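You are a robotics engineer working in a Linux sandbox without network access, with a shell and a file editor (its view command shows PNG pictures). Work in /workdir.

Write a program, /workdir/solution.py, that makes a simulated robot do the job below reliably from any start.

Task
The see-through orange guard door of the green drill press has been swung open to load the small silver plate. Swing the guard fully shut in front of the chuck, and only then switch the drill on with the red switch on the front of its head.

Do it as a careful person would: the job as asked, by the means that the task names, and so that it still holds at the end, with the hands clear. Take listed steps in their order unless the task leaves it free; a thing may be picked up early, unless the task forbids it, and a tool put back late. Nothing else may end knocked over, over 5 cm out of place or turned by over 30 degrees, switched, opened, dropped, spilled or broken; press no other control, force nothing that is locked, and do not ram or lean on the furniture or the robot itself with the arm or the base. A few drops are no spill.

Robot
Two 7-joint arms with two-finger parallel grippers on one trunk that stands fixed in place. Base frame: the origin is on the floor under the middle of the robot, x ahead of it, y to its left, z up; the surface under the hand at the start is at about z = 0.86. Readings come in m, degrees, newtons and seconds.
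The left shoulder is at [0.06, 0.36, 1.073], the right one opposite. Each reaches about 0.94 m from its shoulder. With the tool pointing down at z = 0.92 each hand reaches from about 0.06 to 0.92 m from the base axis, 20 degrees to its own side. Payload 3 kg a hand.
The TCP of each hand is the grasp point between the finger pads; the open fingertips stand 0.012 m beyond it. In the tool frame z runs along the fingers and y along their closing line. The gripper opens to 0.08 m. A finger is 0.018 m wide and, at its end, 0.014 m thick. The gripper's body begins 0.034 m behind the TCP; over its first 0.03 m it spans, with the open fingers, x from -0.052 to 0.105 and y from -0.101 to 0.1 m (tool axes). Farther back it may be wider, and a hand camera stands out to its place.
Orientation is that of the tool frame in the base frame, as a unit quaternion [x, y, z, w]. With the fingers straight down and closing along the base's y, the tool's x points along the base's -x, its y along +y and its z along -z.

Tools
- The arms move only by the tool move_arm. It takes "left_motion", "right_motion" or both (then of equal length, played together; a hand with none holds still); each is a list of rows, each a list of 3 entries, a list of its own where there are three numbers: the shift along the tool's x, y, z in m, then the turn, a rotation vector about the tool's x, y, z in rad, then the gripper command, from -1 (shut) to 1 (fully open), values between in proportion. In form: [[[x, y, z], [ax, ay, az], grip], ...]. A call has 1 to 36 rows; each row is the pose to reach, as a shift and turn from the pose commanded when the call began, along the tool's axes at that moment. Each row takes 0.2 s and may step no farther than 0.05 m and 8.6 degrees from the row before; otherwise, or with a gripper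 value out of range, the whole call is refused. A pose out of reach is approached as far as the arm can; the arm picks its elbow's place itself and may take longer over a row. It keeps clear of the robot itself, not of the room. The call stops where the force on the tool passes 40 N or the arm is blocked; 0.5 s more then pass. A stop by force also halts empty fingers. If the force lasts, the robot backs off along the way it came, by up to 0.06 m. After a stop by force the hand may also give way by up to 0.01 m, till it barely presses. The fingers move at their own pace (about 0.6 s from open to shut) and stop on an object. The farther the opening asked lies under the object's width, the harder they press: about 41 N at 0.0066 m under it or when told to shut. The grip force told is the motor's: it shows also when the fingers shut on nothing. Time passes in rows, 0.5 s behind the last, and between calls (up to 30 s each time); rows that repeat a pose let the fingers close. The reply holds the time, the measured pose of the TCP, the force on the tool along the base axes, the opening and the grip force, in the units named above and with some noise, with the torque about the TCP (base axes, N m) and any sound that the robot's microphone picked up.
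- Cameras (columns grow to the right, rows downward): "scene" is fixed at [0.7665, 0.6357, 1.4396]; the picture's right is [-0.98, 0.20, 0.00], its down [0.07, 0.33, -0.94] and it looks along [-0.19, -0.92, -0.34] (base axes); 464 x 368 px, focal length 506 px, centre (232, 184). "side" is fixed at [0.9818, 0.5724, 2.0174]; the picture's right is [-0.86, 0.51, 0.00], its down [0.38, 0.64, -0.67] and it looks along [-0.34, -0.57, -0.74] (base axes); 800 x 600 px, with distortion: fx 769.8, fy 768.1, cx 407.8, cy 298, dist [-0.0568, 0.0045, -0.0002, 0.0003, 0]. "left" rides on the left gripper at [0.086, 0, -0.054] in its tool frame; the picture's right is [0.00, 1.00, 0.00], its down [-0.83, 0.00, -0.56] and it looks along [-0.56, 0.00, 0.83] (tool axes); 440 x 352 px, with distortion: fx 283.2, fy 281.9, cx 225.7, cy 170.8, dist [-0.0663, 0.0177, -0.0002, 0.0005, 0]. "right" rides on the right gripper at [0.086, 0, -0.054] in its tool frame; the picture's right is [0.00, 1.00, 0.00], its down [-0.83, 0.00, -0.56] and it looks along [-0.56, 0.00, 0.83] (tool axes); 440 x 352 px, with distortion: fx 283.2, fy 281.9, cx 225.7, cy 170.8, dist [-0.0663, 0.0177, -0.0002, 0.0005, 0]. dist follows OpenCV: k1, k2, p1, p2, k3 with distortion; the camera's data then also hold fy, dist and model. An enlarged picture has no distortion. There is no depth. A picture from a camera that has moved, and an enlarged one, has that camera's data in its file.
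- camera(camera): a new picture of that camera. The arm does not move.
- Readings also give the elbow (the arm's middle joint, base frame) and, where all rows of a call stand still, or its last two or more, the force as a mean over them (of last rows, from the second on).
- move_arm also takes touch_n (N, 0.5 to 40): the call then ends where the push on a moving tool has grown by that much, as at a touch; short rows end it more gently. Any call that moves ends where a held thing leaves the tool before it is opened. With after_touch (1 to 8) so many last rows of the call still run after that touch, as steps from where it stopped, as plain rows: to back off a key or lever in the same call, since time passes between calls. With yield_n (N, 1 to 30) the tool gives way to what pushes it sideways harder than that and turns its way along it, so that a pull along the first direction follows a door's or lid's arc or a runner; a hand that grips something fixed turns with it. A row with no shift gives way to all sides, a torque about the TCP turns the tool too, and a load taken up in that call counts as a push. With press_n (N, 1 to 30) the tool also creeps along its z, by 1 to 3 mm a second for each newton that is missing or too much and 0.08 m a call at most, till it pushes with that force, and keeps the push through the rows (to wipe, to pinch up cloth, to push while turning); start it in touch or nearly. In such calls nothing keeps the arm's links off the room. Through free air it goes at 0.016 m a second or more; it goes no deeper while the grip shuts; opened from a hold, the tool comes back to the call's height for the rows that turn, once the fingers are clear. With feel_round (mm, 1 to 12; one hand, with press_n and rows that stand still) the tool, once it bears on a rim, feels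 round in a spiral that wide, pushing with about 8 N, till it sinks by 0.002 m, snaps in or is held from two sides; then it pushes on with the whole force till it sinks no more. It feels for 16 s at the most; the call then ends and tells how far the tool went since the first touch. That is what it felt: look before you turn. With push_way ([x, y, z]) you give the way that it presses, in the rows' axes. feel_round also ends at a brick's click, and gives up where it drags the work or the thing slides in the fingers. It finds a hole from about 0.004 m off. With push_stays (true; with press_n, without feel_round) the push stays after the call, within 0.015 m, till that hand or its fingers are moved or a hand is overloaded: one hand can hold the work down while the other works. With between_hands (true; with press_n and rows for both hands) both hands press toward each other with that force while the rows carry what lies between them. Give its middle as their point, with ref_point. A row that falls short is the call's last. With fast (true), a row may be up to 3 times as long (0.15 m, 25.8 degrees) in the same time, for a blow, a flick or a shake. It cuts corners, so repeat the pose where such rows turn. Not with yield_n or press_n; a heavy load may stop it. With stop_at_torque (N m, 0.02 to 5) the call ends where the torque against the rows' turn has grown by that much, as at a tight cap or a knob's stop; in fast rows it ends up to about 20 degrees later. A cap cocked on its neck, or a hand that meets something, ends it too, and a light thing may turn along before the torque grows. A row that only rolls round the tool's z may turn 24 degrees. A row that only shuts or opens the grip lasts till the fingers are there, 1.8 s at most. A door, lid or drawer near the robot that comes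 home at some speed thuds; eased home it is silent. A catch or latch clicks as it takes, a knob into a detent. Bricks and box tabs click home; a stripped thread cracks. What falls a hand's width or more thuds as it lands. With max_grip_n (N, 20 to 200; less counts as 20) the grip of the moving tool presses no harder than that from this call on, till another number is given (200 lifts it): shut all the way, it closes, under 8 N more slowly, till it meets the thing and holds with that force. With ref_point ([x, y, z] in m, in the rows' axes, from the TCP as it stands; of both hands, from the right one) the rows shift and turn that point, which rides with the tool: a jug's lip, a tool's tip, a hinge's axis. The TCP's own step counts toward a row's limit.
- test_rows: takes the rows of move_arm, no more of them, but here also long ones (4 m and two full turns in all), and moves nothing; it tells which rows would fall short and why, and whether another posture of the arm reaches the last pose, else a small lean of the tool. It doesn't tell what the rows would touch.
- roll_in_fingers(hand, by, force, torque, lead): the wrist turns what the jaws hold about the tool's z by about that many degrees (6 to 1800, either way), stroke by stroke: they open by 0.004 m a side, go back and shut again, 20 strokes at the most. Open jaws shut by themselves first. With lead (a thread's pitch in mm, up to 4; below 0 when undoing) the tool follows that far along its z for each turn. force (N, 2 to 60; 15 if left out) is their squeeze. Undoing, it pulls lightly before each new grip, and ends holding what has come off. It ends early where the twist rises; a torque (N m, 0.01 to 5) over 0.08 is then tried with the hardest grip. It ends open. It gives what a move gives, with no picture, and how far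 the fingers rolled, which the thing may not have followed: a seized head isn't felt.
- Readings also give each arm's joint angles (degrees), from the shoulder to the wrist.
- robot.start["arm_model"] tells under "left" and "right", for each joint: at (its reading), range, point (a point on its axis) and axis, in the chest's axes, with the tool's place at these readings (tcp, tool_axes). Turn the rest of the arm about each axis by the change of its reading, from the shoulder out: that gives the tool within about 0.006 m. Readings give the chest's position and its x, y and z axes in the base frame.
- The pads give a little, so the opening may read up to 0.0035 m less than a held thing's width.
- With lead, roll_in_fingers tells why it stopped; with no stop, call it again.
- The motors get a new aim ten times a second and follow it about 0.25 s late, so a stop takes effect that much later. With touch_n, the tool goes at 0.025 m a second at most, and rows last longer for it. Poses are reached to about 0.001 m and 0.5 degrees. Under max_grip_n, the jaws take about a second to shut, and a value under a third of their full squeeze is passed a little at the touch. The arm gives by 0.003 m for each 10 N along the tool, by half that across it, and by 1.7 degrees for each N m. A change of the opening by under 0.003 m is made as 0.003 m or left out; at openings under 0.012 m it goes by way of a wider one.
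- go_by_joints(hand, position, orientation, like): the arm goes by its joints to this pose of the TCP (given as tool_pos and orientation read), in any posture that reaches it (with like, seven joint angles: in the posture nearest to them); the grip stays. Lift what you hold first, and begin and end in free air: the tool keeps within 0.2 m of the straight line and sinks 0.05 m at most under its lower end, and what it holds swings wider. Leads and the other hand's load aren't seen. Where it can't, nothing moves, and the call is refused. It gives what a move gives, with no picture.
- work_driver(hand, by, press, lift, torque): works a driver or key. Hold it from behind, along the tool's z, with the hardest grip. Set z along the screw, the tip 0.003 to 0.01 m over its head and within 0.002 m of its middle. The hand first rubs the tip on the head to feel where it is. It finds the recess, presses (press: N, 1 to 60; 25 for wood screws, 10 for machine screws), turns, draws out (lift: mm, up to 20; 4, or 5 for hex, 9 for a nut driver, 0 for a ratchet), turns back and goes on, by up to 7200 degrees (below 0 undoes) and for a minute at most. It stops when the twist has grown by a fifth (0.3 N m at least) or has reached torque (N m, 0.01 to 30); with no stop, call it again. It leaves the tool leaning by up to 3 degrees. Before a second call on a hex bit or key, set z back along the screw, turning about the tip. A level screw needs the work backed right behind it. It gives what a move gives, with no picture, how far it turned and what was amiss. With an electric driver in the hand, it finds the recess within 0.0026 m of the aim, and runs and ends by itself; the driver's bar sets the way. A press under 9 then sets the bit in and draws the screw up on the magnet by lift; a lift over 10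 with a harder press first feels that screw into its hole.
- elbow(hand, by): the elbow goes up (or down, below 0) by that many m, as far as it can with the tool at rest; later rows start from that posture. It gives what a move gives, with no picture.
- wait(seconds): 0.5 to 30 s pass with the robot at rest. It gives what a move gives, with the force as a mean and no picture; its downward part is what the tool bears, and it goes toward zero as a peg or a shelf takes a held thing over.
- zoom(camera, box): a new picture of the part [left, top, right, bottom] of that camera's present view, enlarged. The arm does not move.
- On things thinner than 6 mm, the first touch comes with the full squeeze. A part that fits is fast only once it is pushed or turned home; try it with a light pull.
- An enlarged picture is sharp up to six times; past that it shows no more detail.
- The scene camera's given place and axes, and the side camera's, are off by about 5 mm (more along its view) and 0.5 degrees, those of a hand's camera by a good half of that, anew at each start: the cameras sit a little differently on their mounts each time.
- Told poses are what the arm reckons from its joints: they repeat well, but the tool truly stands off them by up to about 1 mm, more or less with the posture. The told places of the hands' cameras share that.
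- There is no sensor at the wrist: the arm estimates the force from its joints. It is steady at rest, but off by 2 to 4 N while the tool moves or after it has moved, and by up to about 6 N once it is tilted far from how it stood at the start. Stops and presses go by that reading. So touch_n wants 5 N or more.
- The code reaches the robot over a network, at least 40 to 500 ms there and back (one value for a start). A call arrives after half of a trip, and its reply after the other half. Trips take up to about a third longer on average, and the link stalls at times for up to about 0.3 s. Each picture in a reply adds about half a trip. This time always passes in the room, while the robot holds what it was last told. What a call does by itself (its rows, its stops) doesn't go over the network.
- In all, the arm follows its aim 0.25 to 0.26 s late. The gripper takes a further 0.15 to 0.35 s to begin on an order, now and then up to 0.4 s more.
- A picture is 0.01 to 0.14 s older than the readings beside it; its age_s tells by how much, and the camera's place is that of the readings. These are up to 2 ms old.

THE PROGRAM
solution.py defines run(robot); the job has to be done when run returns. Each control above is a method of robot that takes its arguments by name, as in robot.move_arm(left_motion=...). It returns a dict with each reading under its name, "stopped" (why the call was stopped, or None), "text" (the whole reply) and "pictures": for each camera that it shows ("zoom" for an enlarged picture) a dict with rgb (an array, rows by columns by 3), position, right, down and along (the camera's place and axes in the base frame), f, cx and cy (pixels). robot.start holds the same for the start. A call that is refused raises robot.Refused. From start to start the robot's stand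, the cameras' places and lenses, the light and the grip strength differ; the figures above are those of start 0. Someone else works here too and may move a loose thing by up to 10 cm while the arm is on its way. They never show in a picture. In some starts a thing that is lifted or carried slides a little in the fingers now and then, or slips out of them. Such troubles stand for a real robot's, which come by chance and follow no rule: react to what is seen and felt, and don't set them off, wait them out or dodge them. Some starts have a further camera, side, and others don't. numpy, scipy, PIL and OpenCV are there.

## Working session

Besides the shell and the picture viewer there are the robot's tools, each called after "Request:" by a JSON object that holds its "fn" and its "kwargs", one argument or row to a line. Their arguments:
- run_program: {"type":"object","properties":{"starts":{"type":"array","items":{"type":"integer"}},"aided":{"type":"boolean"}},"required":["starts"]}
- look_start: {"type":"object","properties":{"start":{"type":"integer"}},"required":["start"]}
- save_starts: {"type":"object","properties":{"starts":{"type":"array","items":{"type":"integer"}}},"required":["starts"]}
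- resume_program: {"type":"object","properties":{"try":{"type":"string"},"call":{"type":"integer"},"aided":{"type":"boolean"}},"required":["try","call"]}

Start 0 reads:
time_s: 0.0
left_tool_pos: [0.5112, 0.1725, 1.3257]
left_orientation: [0.0, 1.0, 0.0, 0.0]
left_contact_force: [0.0, 0.0, 0.0]
left_wrist_torque: [0.0, 0.0, 0.0]
left_opening: 0.0799
left_finger_force: 0.0
left_joint angles: [16.1, -9.1, 5.7, 91.1, 0.9, 97.9, 21.8]
left_elbow: [0.0869, 0.344, 1.398]
right_tool_pos: [0.5457, -0.3138, 1.3032]
right_orientation: [-0.001, 1.0, 0.0, 0.0]
right_contact_force: [0.0, 0.0, 0.0]
right_wrist_torque: [0.0, 0.0, 0.0]
right_opening: 0.0799
right_finger_force: 0.2
right_joint angles: [3.4, -10.5, 1.7, 96.2, 0.3, 94.4, 5.1]
right_elbow: [0.0831, -0.3561, 1.399]
chest position: [0.0, 0.0001, 1.0729]
chest axes: [[1.0, 0.0004, 0.0], [-0.0004, 1.0, 0.0], [0.0, 0.0, 1.0]]
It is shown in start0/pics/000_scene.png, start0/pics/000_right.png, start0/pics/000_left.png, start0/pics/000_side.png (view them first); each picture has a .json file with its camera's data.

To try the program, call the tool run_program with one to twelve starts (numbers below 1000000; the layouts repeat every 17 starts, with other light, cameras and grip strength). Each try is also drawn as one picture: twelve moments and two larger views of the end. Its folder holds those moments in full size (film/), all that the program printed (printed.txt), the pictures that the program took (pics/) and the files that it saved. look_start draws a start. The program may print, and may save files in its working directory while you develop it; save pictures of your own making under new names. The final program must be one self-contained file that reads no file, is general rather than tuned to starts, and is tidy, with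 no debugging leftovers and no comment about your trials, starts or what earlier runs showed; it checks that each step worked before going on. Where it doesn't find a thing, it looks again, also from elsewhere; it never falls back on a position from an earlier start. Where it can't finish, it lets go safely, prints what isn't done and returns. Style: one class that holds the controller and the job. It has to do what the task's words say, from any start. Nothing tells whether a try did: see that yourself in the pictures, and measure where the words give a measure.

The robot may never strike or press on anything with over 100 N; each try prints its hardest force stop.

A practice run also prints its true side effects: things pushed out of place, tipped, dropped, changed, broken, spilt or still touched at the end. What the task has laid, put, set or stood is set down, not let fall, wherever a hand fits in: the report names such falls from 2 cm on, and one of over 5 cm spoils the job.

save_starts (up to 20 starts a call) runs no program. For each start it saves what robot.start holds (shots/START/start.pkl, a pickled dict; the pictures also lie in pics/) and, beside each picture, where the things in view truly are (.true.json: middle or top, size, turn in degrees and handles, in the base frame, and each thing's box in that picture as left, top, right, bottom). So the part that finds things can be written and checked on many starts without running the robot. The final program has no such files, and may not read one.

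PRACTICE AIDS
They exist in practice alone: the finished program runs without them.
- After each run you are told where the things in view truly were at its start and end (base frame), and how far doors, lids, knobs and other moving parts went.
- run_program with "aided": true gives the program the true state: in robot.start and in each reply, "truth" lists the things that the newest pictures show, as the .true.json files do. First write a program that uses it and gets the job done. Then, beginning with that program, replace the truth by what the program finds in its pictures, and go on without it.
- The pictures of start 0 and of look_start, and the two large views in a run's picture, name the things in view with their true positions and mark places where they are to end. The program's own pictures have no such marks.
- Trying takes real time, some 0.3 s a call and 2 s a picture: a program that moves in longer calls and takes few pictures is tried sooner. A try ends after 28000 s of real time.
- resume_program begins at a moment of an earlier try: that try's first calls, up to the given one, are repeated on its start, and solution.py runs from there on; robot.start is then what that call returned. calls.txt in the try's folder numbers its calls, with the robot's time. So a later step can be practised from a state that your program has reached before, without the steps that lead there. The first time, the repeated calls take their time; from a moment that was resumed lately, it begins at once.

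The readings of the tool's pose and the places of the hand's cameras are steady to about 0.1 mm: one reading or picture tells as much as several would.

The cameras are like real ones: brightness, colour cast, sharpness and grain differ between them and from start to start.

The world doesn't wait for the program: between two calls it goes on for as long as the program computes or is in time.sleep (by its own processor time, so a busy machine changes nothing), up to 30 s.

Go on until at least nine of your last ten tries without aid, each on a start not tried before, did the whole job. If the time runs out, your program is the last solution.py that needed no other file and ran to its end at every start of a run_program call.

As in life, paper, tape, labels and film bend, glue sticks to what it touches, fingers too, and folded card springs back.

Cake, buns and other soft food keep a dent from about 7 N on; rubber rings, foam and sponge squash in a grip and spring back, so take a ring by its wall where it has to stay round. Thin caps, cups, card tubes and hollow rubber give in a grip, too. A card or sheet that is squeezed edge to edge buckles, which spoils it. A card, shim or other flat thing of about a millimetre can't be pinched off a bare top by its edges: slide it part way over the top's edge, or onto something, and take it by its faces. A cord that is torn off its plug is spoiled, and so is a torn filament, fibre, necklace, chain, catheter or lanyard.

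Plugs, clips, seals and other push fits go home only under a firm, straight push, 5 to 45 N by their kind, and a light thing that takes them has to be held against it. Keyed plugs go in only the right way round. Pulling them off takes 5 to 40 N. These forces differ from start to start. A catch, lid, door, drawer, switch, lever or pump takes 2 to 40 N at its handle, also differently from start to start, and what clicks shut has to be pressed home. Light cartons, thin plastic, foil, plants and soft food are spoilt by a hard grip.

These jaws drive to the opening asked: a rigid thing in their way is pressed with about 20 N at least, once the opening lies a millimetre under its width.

```bash
cd /workdir; ls -laR . | head -60; cat start0/pics/*.json; nproc; python -c "import cv2, scipy, numpy; print(cv2.__version__, scipy.__version__, numpy.__version__)"
```

```text
.:
total 16
drwxr-xr-x  4 agent agent 4096 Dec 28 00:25 .
drwxr-xr-x 22 root  root  4096 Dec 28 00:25 ..
drwxr-xr-x  2 agent agent 4096 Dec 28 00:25 pics
drwxr-xr-x  3 agent agent 4096 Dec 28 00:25 start0

./pics:
total 8
drwxr-xr-x 2 agent agent 4096 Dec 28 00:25 .
drwxr-xr-x 4 agent agent 4096 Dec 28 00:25 ..

./start0:
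total 12
drwxr-xr-x 3 agent agent 4096 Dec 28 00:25 .
drwxr-xr-x 4 agent agent 4096 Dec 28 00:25 ..
drwxr-xr-x 2 agent agent 4096 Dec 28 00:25 pics

./start0/pics:
total 1420
drwxr-xr-x 2 agent agent   4096 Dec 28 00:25 .
drwxr-xr-x 3 agent agent   4096 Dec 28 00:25 ..
-rw-r--r-- 1 agent agent    272 Jan  1  1970 000_left.json
-rw-r--r-- 1 agent agent 179602 Jan  1  1970 000_left.png
-rw-r--r-- 1 agent agent    274 Jan  1  1970 000_right.json
-rw-r--r-- 1 agent agent 254742 Jan  1  1970 000_right.png
-rw-r--r-- 1 agent agent    195 Jan  1  1970 000_scene.json
-rw-r--r-- 1 agent agent 282377 Jan  1  1970 000_scene.png
-rw-r--r-- 1 agent agent    276 Jan  1  1970 000_side.json
-rw-r--r-- 1 agent agent 706875 Jan  1  1970 000_side.png
{"position": [0.4249, 0.1737, 1.3805], "right": [-0.0006, 1.0, -0.0004], "down": [0.8269, 0.0008, 0.5624], "along": [0.5624, 0.0, -0.8269], "f": 283.2, "cx": 225.7, "cy": 170.8, "fy": 281.9, "dist": [-0.0663, 0.0177, -0.0002, 0.0005, 0], "model": "radial", "age_s": 0.055}{"position": [0.4604, -0.3139, 1.3572], "right": [-0.0013, 1.0, -0.0005], "down": [0.8272, 0.0013, 0.562], "along": [0.562, 0.0003, -0.8272], "f": 283.2, "cx": 225.7, "cy": 170.8, "fy": 281.9, "dist": [-0.0663, 0.0177, -0.0002, 0.0005, 0], "model": "radial", "age_s": 0.029}{"position": [0.7665, 0.6357, 1.4396], "right": [-0.98, 0.199, 0.0], "down": [0.0672, 0.3308, -0.9413], "along": [-0.1873, -0.9225, -0.3376], "f": 505.5, "cx": 232.0, "cy": 184.0, "age_s": 0.071}{"position": [0.9818, 0.5724, 2.0174], "right": [-0.8574, 0.5147, 0.0], "down": [0.3825, 0.6372, -0.669], "along": [-0.3443, -0.5736, -0.7432], "f": 769.8, "cx": 407.8, "cy": 298.0, "fy": 768.1, "dist": [-0.0568, 0.0045, -0.0002, 0.0003, 0], "model": "radial", "age_s": 0.089}2
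4.12.0 1.16.1 2.3.5
```

View /workdir/start0/pics/000_scene.png

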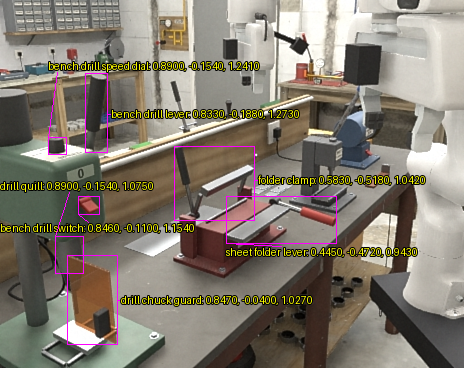

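View /workdir/start0/pics/000_side.png

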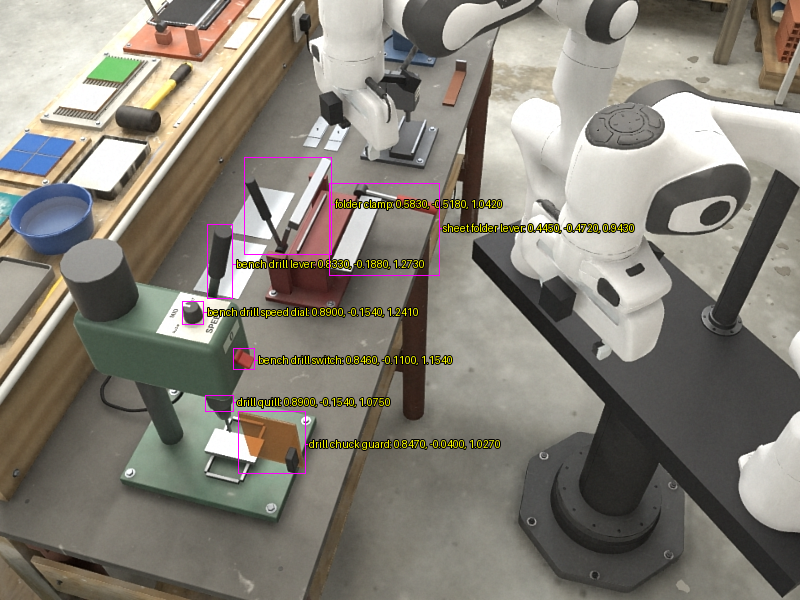

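View /workdir/start0/pics/000_left.png

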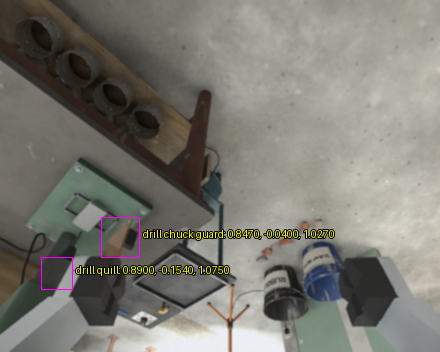

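View /workdir/start0/pics/000_right.png

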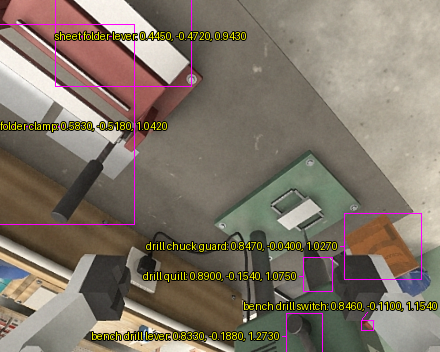

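Request:
{"fn": "save_starts", "kwargs": {
  "starts": [0,1,2,3,4,5,6,7,8,9,10,11,12,13,14,15,16]
}}

```text
shots/0: start.pkl, pics/000_scene.true.json, pics/000_right.true.json, pics/000_left.true.json, pics/000_side.true.json
shots/1: start.pkl, pics/000_scene.true.json, pics/000_right.true.json, pics/000_left.true.json, pics/000_side.true.json
shots/2: start.pkl, pics/000_scene.true.json, pics/000_right.true.json, pics/000_left.true.json, pics/000_side.true.json
shots/3: start.pkl, pics/000_scene.true.json, pics/000_right.true.json, pics/000_left.true.json, pics/000_side.true.json
shots/4: start.pkl, pics/000_scene.true.json, pics/000_right.true.json, pics/000_left.true.json, pics/000_side.true.json
shots/5: start.pkl, pics/000_scene.true.json, pics/000_right.true.json, pics/000_left.true.json, pics/000_side.true.json
shots/6: start.pkl, pics/000_scene.true.json, pics/000_right.true.json, pics/000_left.true.json, pics/000_side.true.json
shots/7: start.pkl, pics/000_scene.true.json, pics/000_right.true.json, pics/000_left.true.json, pics/000_side.true.json
shots/8: start.pkl, pics/000_scene.true.json, pics/000_right.true.json, pics/000_left.true.json, pics/000_side.true.json
shots/9: start.pkl, pics/000_scene.true.json, pics/000_right.true.json, pics/000_left.true.json, pics/000_side.true.json
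shots/10: start.pkl, pics/000_scene.true.json, pics/000_right.true.json, pics/000_left.true.json, pics/000_side.true.json
shots/11: start.pkl, pics/000_scene.true.json, pics/000_right.true.json, pics/000_left.true.json, pics/000_side.true.json
shots/12: start.pkl, pics/000_scene.true.json, pics/000_right.true.json, pics/000_left.true.json, pics/000_side.true.json
shots/13: start.pkl, pics/000_scene.true.json, pics/000_right.true.json, pics/000_left.true.json, pics/000_side.true.json
shots/14: start.pkl, pics/000_scene.true.json, pics/000_right.true.json, pics/000_left.true.json, pics/000_side.true.json
shots/15: start.pkl, pics/000_scene.true.json, pics/000_right.true.json, pics/000_left.true.json, pics/000_side.true.json
shots/16: start.pkl, pics/000_scene.true.json, pics/000_right.true.json, pics/000_left.true.json, pics/000_side.true.json
```

```bash
cd /workdir; ls shots shots/0 shots/0/pics shots/1/pics; cat shots/0/pics/000_scene.true.json; echo; python -c "
import pickle
d=pickle.load(open('shots/0/start.pkl','rb'))
for k,v in d.items():
    if k=='pictures':
        for c,p in v.items(): print(c,{a:(b.shape if a=='rgb' else b) for a,b in p.items()})
    else: print(k,repr(v))
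"
```

```text
shots:
0
1
10
11
12
13
14
15
16
2
3
4
5
6
7
8
9

shots/0:
pics
start.pkl

shots/0/pics:
000_left.json
000_left.png
000_left.true.json
000_right.json
000_right.png
000_right.true.json
000_scene.json
000_scene.png
000_scene.true.json
000_side.json
000_side.png
000_side.true.json

shots/1/pics:
000_left.json
000_left.png
000_left.true.json
000_right.json
000_right.png
000_right.true.json
000_scene.json
000_scene.png
000_scene.true.json
000_side.json
000_side.png
000_side.true.json
{"time_s": 0.0, "things": [{"name": "drill chuck guard", "centre": [0.847, -0.04, 1.027], "handles": [[0.837, -0.011, 1.01]], "moves": "turns", "axis": [0.0, 0.0, -1.0], "pivot": [0.884, -0.08, 1.03], "now": 90.0, "shut_open": [0.0, 100.0], "box": [67, 255, 117, 344]}, {"name": "bench drill switch", "centre": [0.846, -0.11, 1.154], "handles": [[0.842, -0.106, 1.15]], "moves": "turns", "axis": [0.71, 0.71, 0.0], "pivot": [0.854, -0.118, 1.16], "now": -0.0, "shut_open": [0.0, 60.0], "box": [78, 196, 99, 214]}, {"name": "bench drill lever", "centre": [0.833, -0.188, 1.273], "handles": [[0.828, -0.182, 1.298]], "moves": "turns", "axis": [-0.71, -0.71, 0.0], "pivot": [0.859, -0.213, 1.16], "now": -0.0, "shut_open": [0.0, 80.0], "box": [85, 73, 107, 152]}, {"name": "folder clamp", "centre": [0.583, -0.518, 1.042], "handles": [[0.667, -0.497, 1.089]], "moves": "turns", "axis": [-0.71, -0.71, 0.0], "pivot": [0.646, -0.476, 0.968], "now": 0.0, "shut_open": [0.0, 70.0], "box": [174, 146, 254, 220]}, {"name": "bench drill speed dial", "centre": [0.89, -0.154, 1.241], "handles": [[0.89, -0.154, 1.245]], "moves": "turns", "axis": [0.0, 0.0, -1.0], "pivot": [0.89, -0.154, 1.23], "now": 60.0, "shut_open": [0.0, 120.0], "box": [48, 137, 66, 154]}, {"name": "sheet folder lever", "centre": [0.445, -0.472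, 0.943], "handles": [[0.332, -0.48, 0.938]], "moves": "turns", "axis": [0.71, 0.71, 0.0], "pivot": [0.42, -0.568, 0.95], "now": -0.0, "shut_open": [0.0, 90.0], "box": [226, 196, 336, 243]}, {"name": "drill quill", "centre": [0.89, -0.154, 1.075], "moves": "slides", "axis": [0.0, 0.0, -1.0], "now": -0.0, "shut_open": [-0.002, 0.068], "box": [55, 236, 83, 273]}]}
stopped None
text 'time_s: 0.0\nleft_tool_pos: [0.5112, 0.1725, 1.3257]\nleft_orientation: [0.0, 1.0, 0.0, 0.0]\nleft_contact_force: [0.0, 0.0, 0.0]\nleft_wrist_torque: [0.0, 0.0, 0.0]\nleft_opening: 0.0799\nleft_finger_force: 0.0\nleft_joint angles: [16.1, -9.1, 5.7, 91.1, 0.9, 97.9, 21.8]\nleft_elbow: [0.0869, 0.344, 1.398]\nright_tool_pos: [0.5457, -0.3138, 1.3032]\nright_orientation: [-0.001, 1.0, 0.0, 0.0]\nright_contact_force: [0.0, 0.0, 0.0]\nright_wrist_torque: [0.0, 0.0, 0.0]\nright_opening: 0.0799\nright_finger_force: 0.2\nright_joint angles: [3.4, -10.5, 1.7, 96.2, 0.3, 94.4, 5.1]\nright_elbow: [0.0831, -0.3561, 1.399]\nchest position: [0.0, 0.0001, 1.0729]\nchest axes: [[1.0, 0.0004, 0.0], [-0.0004, 1.0, 0.0], [0.0, 0.0, 1.0]]'
time_s 0.0
left_tool_pos [0.5112, 0.1725, 1.3257]
left_orientation [0.0, 1.0, 0.0, 0.0]
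left_contact_force [0.0, 0.0, 0.0]
left_wrist_torque [0.0, 0.0, 0.0]
left_opening 0.0799
left_finger_force 0.0
left_joint angles [16.1, -9.1, 5.7, 91.1, 0.9, 97.9, 21.8]
left_elbow [0.0869, 0.344, 1.398]
right_tool_pos [0.5457, -0.3138, 1.3032]
right_orientation [-0.001, 1.0, 0.0, 0.0]
right_contact_force [0.0, 0.0, 0.0]
right_wrist_torque [0.0, 0.0, 0.0]
right_opening 0.0799
right_finger_force 0.2
right_joint angles [3.4, -10.5, 1.7, 96.2, 0.3, 94.4, 5.1]
right_elbow [0.0831, -0.3561, 1.399]
chest position [0.0, 0.0001, 1.0729]
chest axes [[1.0, 0.0004, 0.0], [-0.0004, 1.0, 0.0], [0.0, 0.0, 1.0]]
scene {'position': array([0.7665, 0.6357, 1.4396]), 'right': array([-0.98 ,  0.199,  0.   ]), 'down': array([ 0.0672,  0.3308, -0.9413]), 'along': array([-0.1873, -0.9225, -0.3376]), 'f': 505.5, 'cx': 232.0, 'cy': 184.0, 'age_s': 0.071, 'rgb': (368, 464, 3)}
right {'position': array([ 0.4604, -0.3139,  1.3572]), 'right': array([-1.3e-03,  1.0e+00, -5.0e-04]), 'down': array([0.8272, 0.0013, 0.562 ]), 'along': array([ 5.620e-01,  3.000e-04, -8.272e-01]), 'f': 283.2, 'cx': 225.7, 'cy': 170.8, 'fy': 281.9, 'dist': array([-0.0663,  0.0177, -0.0002,  0.0005,  0.    ]), 'model': 'radial', 'age_s': 0.029, 'rgb': (352, 440, 3)}
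left {'position': array([0.4249, 0.1737, 1.3805]), 'right': array([-6.e-04,  1.e+00, -4.e-04]), 'down': array([8.269e-01, 8.000e-04, 5.624e-01]), 'along': array([ 0.5624,  0.    , -0.8269]), 'f': 283.2, 'cx': 225.7, 'cy': 170.8, 'fy': 281.9, 'dist': array([-0.0663,  0.0177, -0.0002,  0.0005,  0.    ]), 'model': 'radial', 'age_s': 0.055, 'rgb': (352, 440, 3)}
side {'position': array([0.9818, 0.5724, 2.0174]), 'right': array([-0.8574,  0.5147,  0.    ]), 'down': array([ 0.3825,  0.6372, -0.669 ]), 'along': array([-0.3443, -0.5736, -0.7432]), 'f': 769.8, 'cx': 407.8, 'cy': 298.0, 'fy': 768.1, 'dist': array([-0.0568,  0.0045, -0.0002,  0.0003,  0.    ]), 'model': 'radial', 'age_s': 0.089, 'rgb': (600, 800, 3)}
arm_model {'left': {'at': [16.07, -9.1, 5.68, 91.13, 0.91, 97.93, 21.83], 'range': [[-164.0, 164.0], [-99.0, 99.0], [-164.0, 164.0], [6.0, 174.0], [-164.0, 164.0], [-33.0, 179.0], [-209.0, 119.0]], 'point': [[0.06, 0.36, 0.0], [0.06, 0.36, 0.0], [0.012, 0.3738, 0.312], [0.0876, 0.3435, 0.325], [0.4297, 0.2052, 0.4597], [0.4297, 0.2052, 0.4597], [0.5114, 0.1725, 0.3526]], 'axis': [[0.0, 0.0, -1.0], [0.2769, 0.9609, 0.0], [0.1519, -0.0438, -0.9874], [0.3695, 0.9291, 0.0157], [-0.9196, 0.368, -0.1379], [0.3715, 0.9284, -0.0001], [0.0001, 0.0, 1.0]], 'slides': [False, False, False, False, False, False, False], 'tcp': [0.5114, 0.1725, 0.2526], 'tool_axes': [[-1.0, -0.0003, 0.0001], [-0.0003, 1.0, 0.0], [-0.0001, 0.0, -1.0]]}, 'right': {'at': [3.42, -10.55, 1.74, 96.17, 0.31, 94.39, 5.1], 'range': [[-164.0, 164.0], [-99.0, 99.0], [-164.0, 164.0], [6.0, 174.0], [-164.0, 164.0], [-33.0, 179.0], [-209.0, 119.0]], 'point': [[0.06, -0.36, 0.0], [0.06, -0.36, 0.0], [0.0023, -0.3634, 0.3107], [0.083, -0.3561, 0.3258], [0.4581, -0.3219, 0.4373], [0.4581, -0.3219, 0.4373], [0.5457, -0.314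, 0.3302]], 'axis': [[0.0, 0.0, 1.0], [-0.0596, 0.9982, 0.0], [-0.1827, -0.0109, 0.9831], [-0.0893, 0.996, -0.0056], [0.9931, 0.0895, 0.0762], [-0.0897, 0.996, -0.0001], [-0.0003, -0.0002, -1.0]], 'slides': [False, False, False, False, False, False, False], 'tcp': [0.5456, -0.314, 0.2302], 'tool_axes': [[-1.0, -0.0009, 0.0003], [-0.0009, 1.0, -0.0002], [-0.0003, -0.0002, -1.0]]}}
```

```bash
cd /workdir; cat > summ.py <<'E'
import pickle,json,glob,sys,numpy as np
for s in map(int,sys.argv[1:]):
    d=pickle.load(open(f'shots/{s}/start.pkl','rb'))
    th={}
    for f in glob.glob(f'shots/{s}/pics/*.true.json'):
        for t in json.load(open(f))['things']: th.setdefault(t['name'],t)
    g=th.get('drill chuck guard'); w=th.get('bench drill switch'); q=th.get('drill quill')
    print(s,list(d['pictures']),'L',d['left_tool_pos'],'R',d['right_tool_pos'],'chest',d['chest position'], 'scene',d['pictures']['scene']['position'], d['pictures']['scene']['f'],d['pictures']['scene']['rgb'].shape,d['pictures']['left']['f'],d['pictures']['left']['rgb'].shape)
    for t in (g,w,q):
        print('    ',{k:v for k,v in t.items() if k not in('box','moves')} if t else None)
    print('    ',[n for n in th if 'drill' not in n])
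E
python summ.py $(seq 0 16)
python - <<'E'
from PIL import Image, ImageDraw
import pickle
W,H=464,368
for k,rng in enumerate([range(0,9),range(9,17)]):
    im=Image.new('RGB',(W*3,H*3))
    for i,s in enumerate(rng):
        d=pickle.load(open(f'/workdir/shots/{s}/start.pkl','rb'))
        p=Image.fromarray(d['pictures']['scene']['rgb']).resize((W,H))
        ImageDraw.Draw(p).text((5,5),str(s),fill=(255,255,0))
        im.paste(p,(i%3*W,i//3*H))
    im.save(f'/workdir/m_scene{k}.png')
E
```

```text
0 ['scene', 'right', 'left', 'side'] L [0.5112, 0.1725, 1.3257] R [0.5457, -0.3138, 1.3032] chest [0.0, 0.0001, 1.0729] scene [0.7665 0.6357 1.4396] 505.5 (368, 464, 3) 283.2 (352, 440, 3)
     {'name': 'drill chuck guard', 'centre': [0.847, -0.04, 1.027], 'handles': [[0.837, -0.011, 1.01]], 'axis': [0.0, 0.0, -1.0], 'pivot': [0.884, -0.08, 1.03], 'now': 90.0, 'shut_open': [0.0, 100.0]}
     {'name': 'bench drill switch', 'centre': [0.846, -0.11, 1.154], 'handles': [[0.842, -0.106, 1.15]], 'axis': [0.71, 0.71, 0.0], 'pivot': [0.854, -0.118, 1.16], 'now': -0.0, 'shut_open': [0.0, 60.0]}
     {'name': 'drill quill', 'centre': [0.89, -0.154, 1.075], 'axis': [0.0, 0.0, -1.0], 'now': -0.0, 'shut_open': [-0.002, 0.068]}
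     ['folder clamp', 'sheet folder lever']
1 ['scene', 'right', 'left', 'side'] L [0.5141, 0.2134, 1.268] R [0.532, -0.1922, 1.2842] chest [0.0, -0.0, 1.0731] scene [ 0.2925 -0.6736  1.3248] 505.5 (368, 464, 3) 283.2 (352, 440, 3)
     {'name': 'drill chuck guard', 'centre': [0.882, -0.005, 1.027], 'handles': [[0.873, 0.024, 1.01]], 'axis': [0.0, 0.0, -1.0], 'pivot': [0.919, -0.045, 1.03], 'now': 90.0, 'shut_open': [0.0, 100.0]}
     {'name': 'bench drill switch', 'centre': [0.881, -0.075, 1.154], 'handles': [[0.877, -0.071, 1.15]], 'axis': [0.71, 0.71, 0.0], 'pivot': [0.889, -0.083, 1.16], 'now': -0.0, 'shut_open': [0.0, 60.0]}
     None
     ['folder clamp', 'sheet folder lever']
2 ['scene', 'right', 'left', 'side'] L [0.4974, 0.2261, 1.3098] R [0.5077, -0.2096, 1.3075] chest [0.0001, -0.0001, 1.0729] scene [0.763  0.7327 1.3384] 505.5 (368, 464, 3) 283.2 (352, 440, 3)
     {'name': 'drill chuck guard', 'centre': [0.847, 0.03, 1.027], 'handles': [[0.837, 0.059, 1.01]], 'axis': [0.0, 0.0, -1.0], 'pivot': [0.884, -0.01, 1.03], 'now': 90.0, 'shut_open': [0.0, 100.0]}
     {'name': 'bench drill switch', 'centre': [0.846, -0.04, 1.154], 'handles': [[0.842, -0.036, 1.15]], 'axis': [0.71, 0.71, 0.0], 'pivot': [0.853, -0.047, 1.16], 'now': -0.0, 'shut_open': [0.0, 60.0]}
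     None
     ['folder clamp', 'sheet folder lever']
3 ['scene', 'right', 'left', 'side'] L [0.4493, 0.1837, 1.3379] R [0.4384, -0.2078, 1.342] chest [-0.0001, -0.0001, 1.0731] scene [0.3032 0.6703 1.3344] 505.5 (368, 464, 3) 283.2 (352, 440, 3)
     {'name': 'drill chuck guard', 'centre': [0.847, -0.04, 1.027], 'handles': [[0.837, -0.011, 1.01]], 'axis': [0.0, 0.0, -1.0], 'pivot': [0.884, -0.08, 1.03], 'now': 90.0, 'shut_open': [0.0, 100.0]}
     {'name': 'bench drill switch', 'centre': [0.846, -0.11, 1.154], 'handles': [[0.842, -0.106, 1.15]], 'axis': [0.71, 0.71, 0.0], 'pivot': [0.854, -0.118, 1.16], 'now': -0.0, 'shut_open': [0.0, 60.0]}
     None
     []
4 ['scene', 'right', 'left', 'side'] L [0.4552, 0.1669, 1.3302] R [0.5485, -0.2676, 1.2837] chest [0.0001, 0.0001, 1.0731] scene [0.5345 0.6898 1.5002] 505.5 (368, 464, 3) 283.2 (352, 440, 3)
     {'name': 'drill chuck guard', 'centre': [0.882, -0.005, 1.027], 'handles': [[0.873, 0.024, 1.01]], 'axis': [0.0, 0.0, -1.0], 'pivot': [0.919, -0.045, 1.03], 'now': 90.0, 'shut_open': [0.0, 100.0]}
     {'name': 'bench drill switch', 'centre': [0.881, -0.075, 1.154], 'handles': [[0.877, -0.071, 1.15]], 'axis': [0.71, 0.71, 0.0], 'pivot': [0.889, -0.083, 1.16], 'now': -0.0, 'shut_open': [0.0, 60.0]}
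     None
     ['folder clamp', 'sheet folder lever']
5 ['scene', 'right', 'left', 'side'] L [0.4309, 0.2234, 1.3579] R [0.4599, -0.1548, 1.3185] chest [0.0001, 0.0, 1.073] scene [ 0.2191 -0.6412  1.336 ] 505.5 (368, 464, 3) 283.2 (352, 440, 3)
     {'name': 'drill chuck guard', 'centre': [0.847, 0.03, 1.027], 'handles': [[0.837, 0.059, 1.01]], 'axis': [0.0, 0.0, -1.0], 'pivot': [0.884, -0.01, 1.03], 'now': 90.0, 'shut_open': [0.0, 100.0]}
     {'name': 'bench drill switch', 'centre': [0.846, -0.04, 1.154], 'handles': [[0.842, -0.036, 1.15]], 'axis': [0.71, 0.71, 0.0], 'pivot': [0.853, -0.047, 1.16], 'now': -0.0, 'shut_open': [0.0, 60.0]}
     None
     ['folder clamp', 'sheet folder lever']
6 ['scene', 'right', 'left', 'side'] L [0.5303, 0.1455, 1.2827] R [0.475, -0.2139, 1.333] chest [0.0001, -0.0001, 1.0728] scene [0.8093 0.5954 1.461 ] 505.5 (368, 464, 3) 283.2 (352, 440, 3)
     {'name': 'drill chuck guard', 'centre': [0.847, -0.04, 1.027], 'handles': [[0.837, -0.011, 1.01]], 'axis': [0.0, 0.0, -1.0], 'pivot': [0.884, -0.081, 1.03], 'now': 90.0, 'shut_open': [0.0, 100.0]}
     {'name': 'bench drill switch', 'centre': [0.846, -0.111, 1.154], 'handles': [[0.842, -0.106, 1.15]], 'axis': [0.71, 0.71, 0.0], 'pivot': [0.853, -0.118, 1.16], 'now': -0.0, 'shut_open': [0.0, 60.0]}
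     None
     ['folder clamp']
7 ['scene', 'right', 'left', 'side'] L [0.4625, 0.1462, 1.3334] R [0.4577, -0.1604, 1.3234] chest [0.0, 0.0002, 1.0731] scene [0.5288 0.7141 1.3844] 505.5 (368, 464, 3) 283.2 (352, 440, 3)
     {'name': 'drill chuck guard', 'centre': [0.882, -0.005, 1.027], 'handles': [[0.873, 0.024, 1.01]], 'axis': [0.0, 0.0, -1.0], 'pivot': [0.919, -0.045, 1.03], 'now': 90.0, 'shut_open': [0.0, 100.0]}
     {'name': 'bench drill switch', 'centre': [0.881, -0.075, 1.154], 'handles': [[0.877, -0.071, 1.15]], 'axis': [0.71, 0.71, 0.0], 'pivot': [0.889, -0.083, 1.16], 'now': -0.0, 'shut_open': [0.0, 60.0]}
     None
     []
8 ['scene', 'right', 'left', 'side'] L [0.492, 0.1673, 1.2635] R [0.4718, -0.2273, 1.2754] chest [-0.0, 0.0001, 1.0728] scene [ 0.1865 -0.6556  1.3084] 505.5 (368, 464, 3) 283.2 (352, 440, 3)
     {'name': 'drill chuck guard', 'centre': [0.847, 0.031, 1.027], 'handles': [[0.837, 0.06, 1.01]], 'axis': [0.0, 0.0, -1.0], 'pivot': [0.884, -0.01, 1.03], 'now': 90.0, 'shut_open': [0.0, 100.0]}
     {'name': 'bench drill switch', 'centre': [0.846, -0.04, 1.154], 'handles': [[0.842, -0.035, 1.15]], 'axis': [0.71, 0.71, 0.0], 'pivot': [0.853, -0.047, 1.16], 'now': -0.0, 'shut_open': [0.0, 60.0]}
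     None
     ['folder clamp', 'sheet folder lever']
9 ['scene', 'right', 'left', 'side'] L [0.4688, 0.1252, 1.3324] R [0.5042, -0.3187, 1.3293] chest [-0.0001, 0.0, 1.0731] scene [0.4618 0.6464 1.4382] 505.5 (368, 464, 3) 283.2 (352, 440, 3)
     {'name': 'drill chuck guard', 'centre': [0.847, -0.04, 1.027], 'handles': [[0.837, -0.011, 1.01]], 'axis': [0.0, 0.0, -1.0], 'pivot': [0.884, -0.081, 1.03], 'now': 90.0, 'shut_open': [0.0, 100.0]}
     {'name': 'bench drill switch', 'centre': [0.846, -0.111, 1.154], 'handles': [[0.842, -0.106, 1.15]], 'axis': [0.71, 0.71, 0.0], 'pivot': [0.853, -0.118, 1.16], 'now': -0.0, 'shut_open': [0.0, 60.0]}
     None
     ['folder clamp', 'sheet folder lever']
10 ['scene', 'right', 'left', 'side'] L [0.5283, 0.233, 1.3452] R [0.5643, -0.2118, 1.2788] chest [-0.0001, -0.0001, 1.0731] scene [0.78   0.6815 1.4822] 505.5 (368, 464, 3) 283.2 (352, 440, 3)
     {'name': 'drill chuck guard', 'centre': [0.882, -0.005, 1.027], 'handles': [[0.873, 0.024, 1.01]], 'axis': [0.0, 0.0, -1.0], 'pivot': [0.919, -0.045, 1.03], 'now': 90.0, 'shut_open': [0.0, 100.0]}
     {'name': 'bench drill switch', 'centre': [0.881, -0.075, 1.154], 'handles': [[0.877, -0.071, 1.15]], 'axis': [0.71, 0.71, 0.0], 'pivot': [0.889, -0.083, 1.16], 'now': -0.0, 'shut_open': [0.0, 60.0]}
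     {'name': 'drill quill', 'centre': [0.925, -0.119, 1.075], 'axis': [0.0, 0.0, -1.0], 'now': -0.0, 'shut_open': [-0.002, 0.068]}
     ['folder clamp', 'sheet folder lever']
11 ['scene', 'right', 'left', 'side'] L [0.4513, 0.1783, 1.3338] R [0.4626, -0.1446, 1.2789] chest [0.0, -0.0001, 1.0729] scene [0.3407 0.7095 1.3343] 505.5 (368, 464, 3) 283.2 (352, 440, 3)
     {'name': 'drill chuck guard', 'centre': [0.847, 0.031, 1.027], 'handles': [[0.837, 0.06, 1.01]], 'axis': [0.0, 0.0, -1.0], 'pivot': [0.884, -0.01, 1.03], 'now': 90.0, 'shut_open': [0.0, 100.0]}
     {'name': 'bench drill switch', 'centre': [0.846, -0.04, 1.154], 'handles': [[0.842, -0.035, 1.15]], 'axis': [0.71, 0.71, 0.0], 'pivot': [0.853, -0.047, 1.16], 'now': -0.0, 'shut_open': [0.0, 60.0]}
     None
     ['folder clamp', 'sheet folder lever']
12 ['scene', 'right', 'left', 'side'] L [0.58, 0.2885, 1.2655] R [0.5371, -0.2067, 1.2682] chest [-0.0, -0.0001, 1.073] scene [0.8256 0.9887 1.6476] 505.5 (368, 464, 3) 283.2 (352, 440, 3)
     {'name': 'drill chuck guard', 'centre': [0.882, -0.005, 1.027], 'handles': [[0.873, 0.024, 1.01]], 'axis': [0.0, 0.0, -1.0], 'pivot': [0.919, -0.045, 1.03], 'now': 90.0, 'shut_open': [0.0, 100.0]}
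     {'name': 'bench drill switch', 'centre': [0.881, -0.075, 1.154], 'handles': [[0.877, -0.071, 1.15]], 'axis': [0.71, 0.71, 0.0], 'pivot': [0.889, -0.083, 1.16], 'now': -0.0, 'shut_open': [0.0, 60.0]}
     {'name': 'drill quill', 'centre': [0.925, -0.119, 1.075], 'axis': [0.0, 0.0, -1.0], 'now': -0.0, 'shut_open': [-0.002, 0.068]}
     ['folder clamp', 'sheet folder lever']
13 ['scene', 'right', 'left', 'side'] L [0.5856, 0.2414, 1.2962] R [0.506, -0.163, 1.2624] chest [-0.0001, -0.0, 1.0731] scene [0.1    0.5086 1.3246] 505.5 (368, 464, 3) 283.2 (352, 440, 3)
     {'name': 'drill chuck guard', 'centre': [0.847, 0.03, 1.027], 'handles': [[0.837, 0.059, 1.01]], 'axis': [0.0, 0.0, -1.0], 'pivot': [0.884, -0.01, 1.03], 'now': 90.0, 'shut_open': [0.0, 100.0]}
     {'name': 'bench drill switch', 'centre': [0.846, -0.04, 1.154], 'handles': [[0.842, -0.036, 1.15]], 'axis': [0.71, 0.71, 0.0], 'pivot': [0.853, -0.047, 1.16], 'now': -0.0, 'shut_open': [0.0, 60.0]}
     {'name': 'drill quill', 'centre': [0.89, -0.083, 1.075], 'axis': [0.0, 0.0, -1.0], 'now': -0.0, 'shut_open': [-0.002, 0.068]}
     ['folder clamp', 'sheet folder lever']
14 ['scene', 'right', 'left', 'side'] L [0.5691, 0.2596, 1.2648] R [0.4868, -0.2318, 1.3282] chest [-0.0001, -0.0, 1.0731] scene [0.8297 0.6727 1.4333] 505.5 (368, 464, 3) 283.2 (352, 440, 3)
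     {'name': 'drill chuck guard', 'centre': [0.882, -0.005, 1.027], 'handles': [[0.873, 0.024, 1.01]], 'axis': [0.0, 0.0, -1.0], 'pivot': [0.919, -0.045, 1.03], 'now': 90.0, 'shut_open': [0.0, 100.0]}
     {'name': 'bench drill switch', 'centre': [0.881, -0.075, 1.154], 'handles': [[0.877, -0.071, 1.15]], 'axis': [0.71, 0.71, 0.0], 'pivot': [0.889, -0.083, 1.16], 'now': -0.0, 'shut_open': [0.0, 60.0]}
     None
     ['folder clamp', 'sheet folder lever']
15 ['scene', 'right', 'left', 'side'] L [0.5391, 0.2946, 1.3512] R [0.6086, -0.2794, 1.3095] chest [-0.0, 0.0001, 1.0729] scene [ 0.2368 -0.6176  1.4375] 505.5 (368, 464, 3) 283.2 (352, 440, 3)
     {'name': 'drill chuck guard', 'centre': [0.847, 0.031, 1.027], 'handles': [[0.837, 0.06, 1.01]], 'axis': [0.0, 0.0, -1.0], 'pivot': [0.884, -0.01, 1.03], 'now': 90.0, 'shut_open': [0.0, 100.0]}
     {'name': 'bench drill switch', 'centre': [0.846, -0.04, 1.154], 'handles': [[0.842, -0.035, 1.15]], 'axis': [0.71, 0.71, 0.0], 'pivot': [0.853, -0.047, 1.16], 'now': -0.0, 'shut_open': [0.0, 60.0]}
     {'name': 'drill quill', 'centre': [0.89, -0.083, 1.075], 'axis': [0.0, 0.0, -1.0], 'now': -0.0, 'shut_open': [-0.002, 0.068]}
     ['folder clamp', 'sheet folder lever']
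16 ['scene', 'right', 'left', 'side'] L [0.451, 0.1784, 1.3603] R [0.4501, -0.1817, 1.3221] chest [-0.0, 0.0002, 1.0729] scene [ 0.3284 -0.6857  1.4156] 505.5 (368, 464, 3) 283.2 (352, 440, 3)
     {'name': 'drill chuck guard', 'centre': [0.847, 0.03, 1.027], 'handles': [[0.837, 0.059, 1.01]], 'axis': [0.0, 0.0, -1.0], 'pivot': [0.884, -0.01, 1.03], 'now': 90.0, 'shut_open': [0.0, 100.0]}
     {'name': 'bench drill switch', 'centre': [0.846, -0.04, 1.154], 'handles': [[0.842, -0.036, 1.15]], 'axis': [0.71, 0.71, 0.0], 'pivot': [0.853, -0.047, 1.16], 'now': -0.0, 'shut_open': [0.0, 60.0]}
     None
     ['folder clamp', 'sheet folder lever']
```

View /workdir/m_scene0.png

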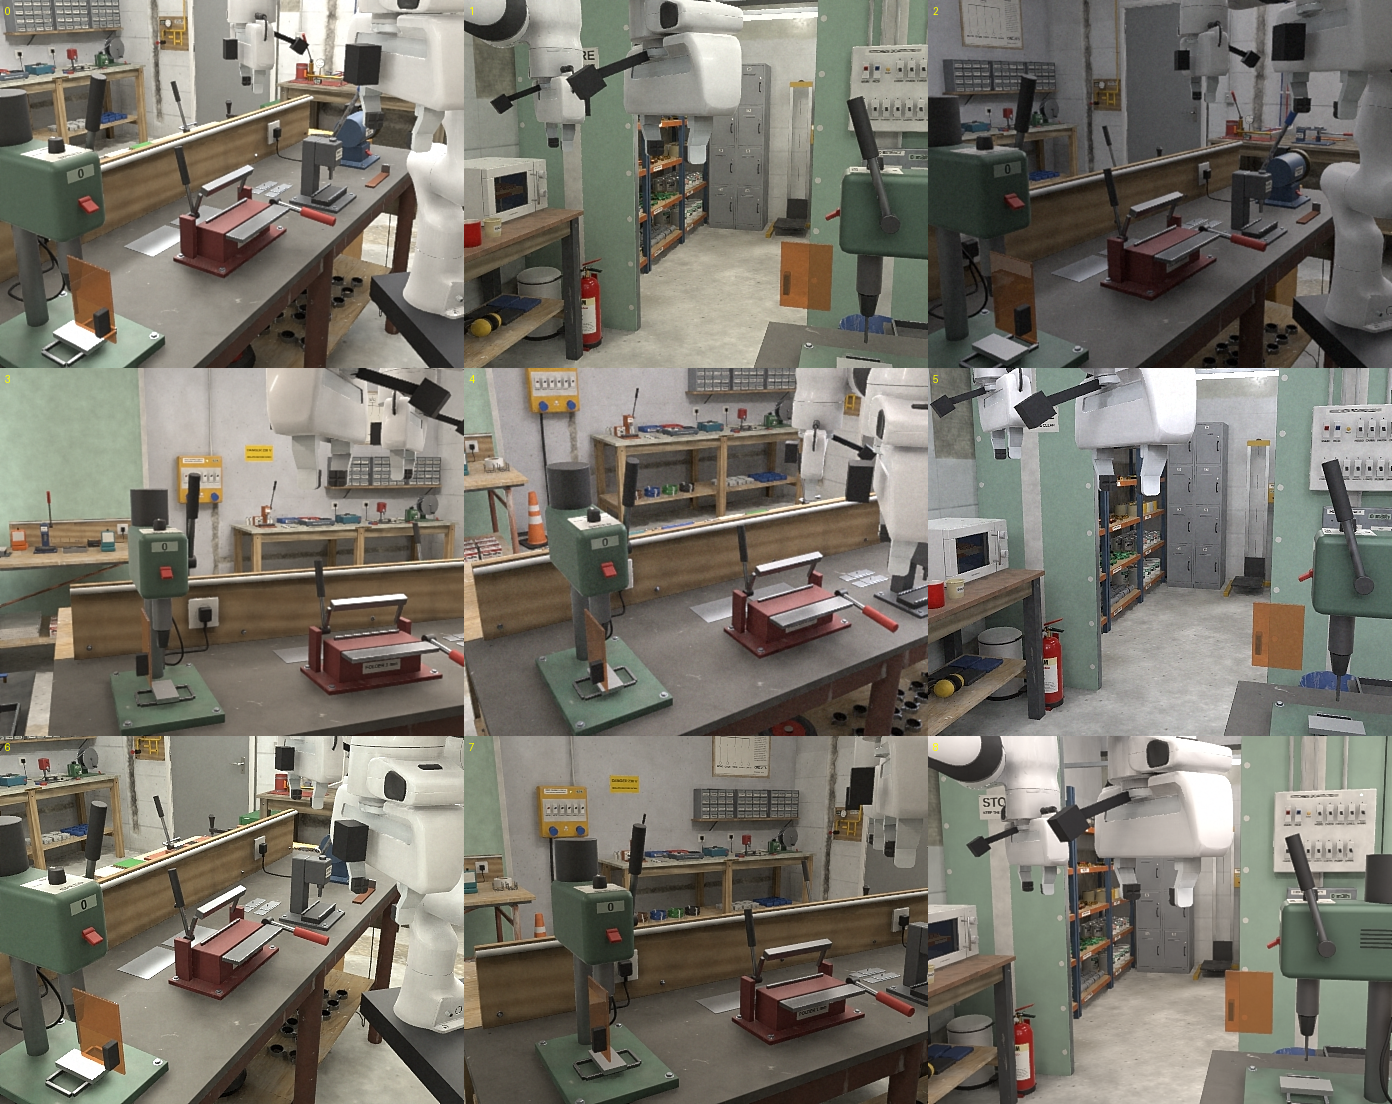

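View /workdir/m_scene1.png

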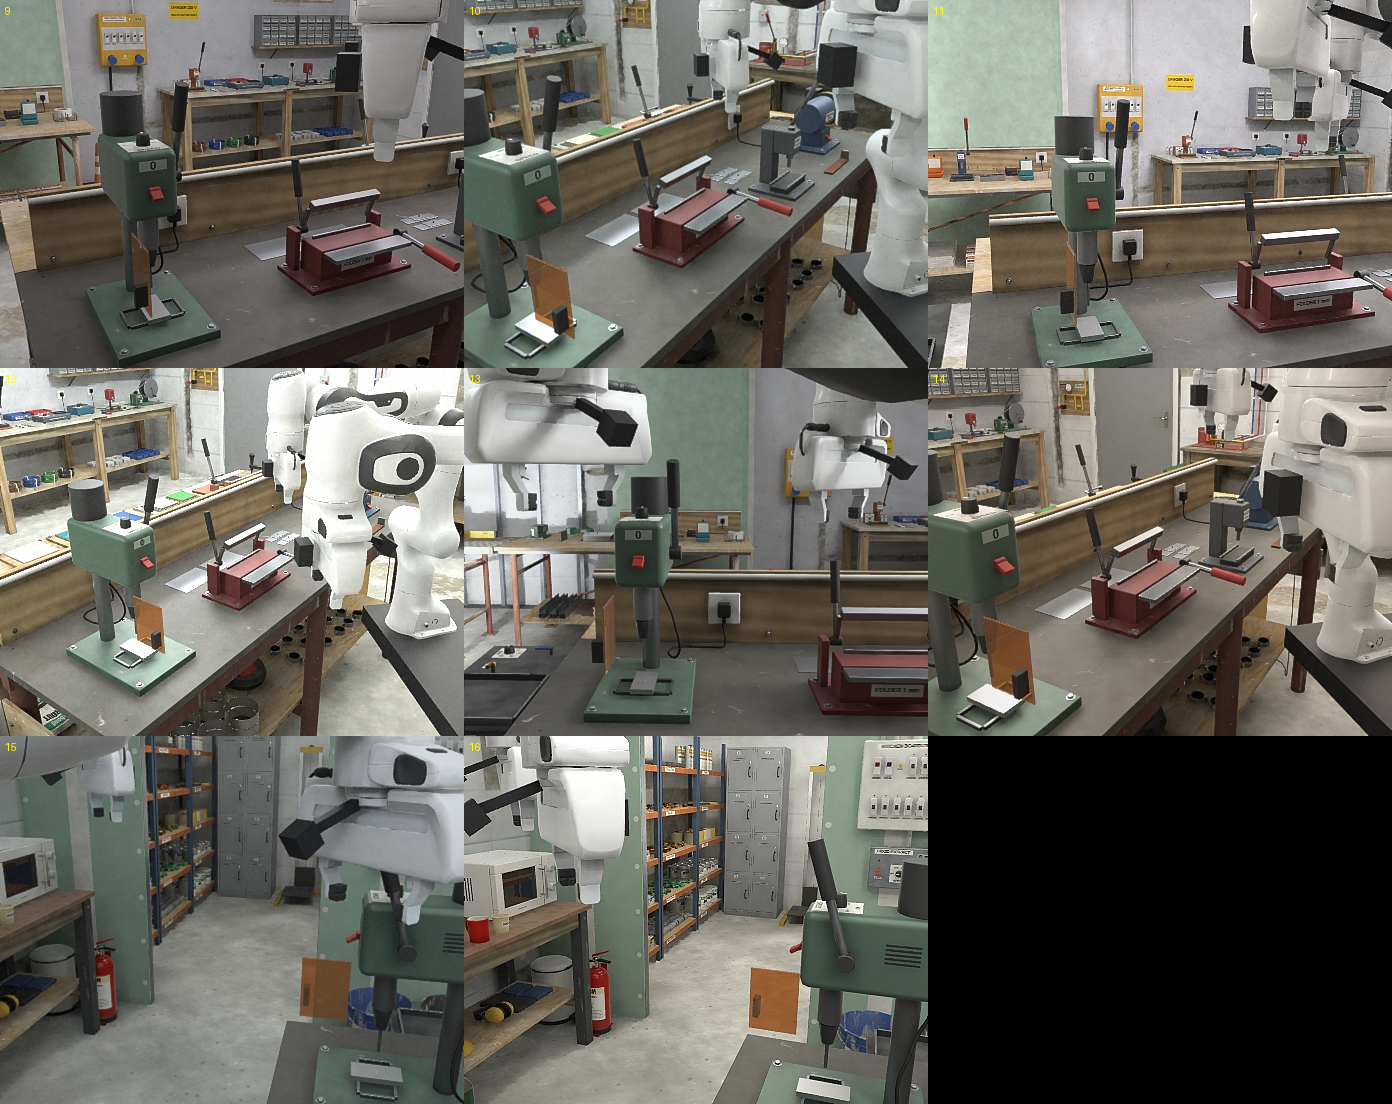

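```bash
cd /workdir; python - <<'E'
from PIL import Image, ImageDraw
import pickle
W,H=330,264
for cam in ['right','left']:
    im=Image.new('RGB',(W*4,H*3))
    for i,s in enumerate(range(12)):
        d=pickle.load(open(f'/workdir/shots/{s}/start.pkl','rb'))
        p=Image.fromarray(d['pictures'][cam]['rgb']).resize((W,H))
        ImageDraw.Draw(p).text((5,5),str(s),fill=(255,255,0))
        im.paste(p,(i%4*W,i//4*H))
    im.save(f'/workdir/m_{cam}.png')
W,H=400,300
im=Image.new('RGB',(W*4,H*3))
for i,s in enumerate(range(12)):
    d=pickle.load(open(f'/workdir/shots/{s}/start.pkl','rb'))
    p=Image.fromarray(d['pictures']['side']['rgb']).resize((W,H))
    ImageDraw.Draw(p).text((5,5),str(s),fill=(255,255,0))
    im.paste(p,(i%4*W,i//4*H))
im.save(f'/workdir/m_side.png')
E
```

```text
(no output)
```

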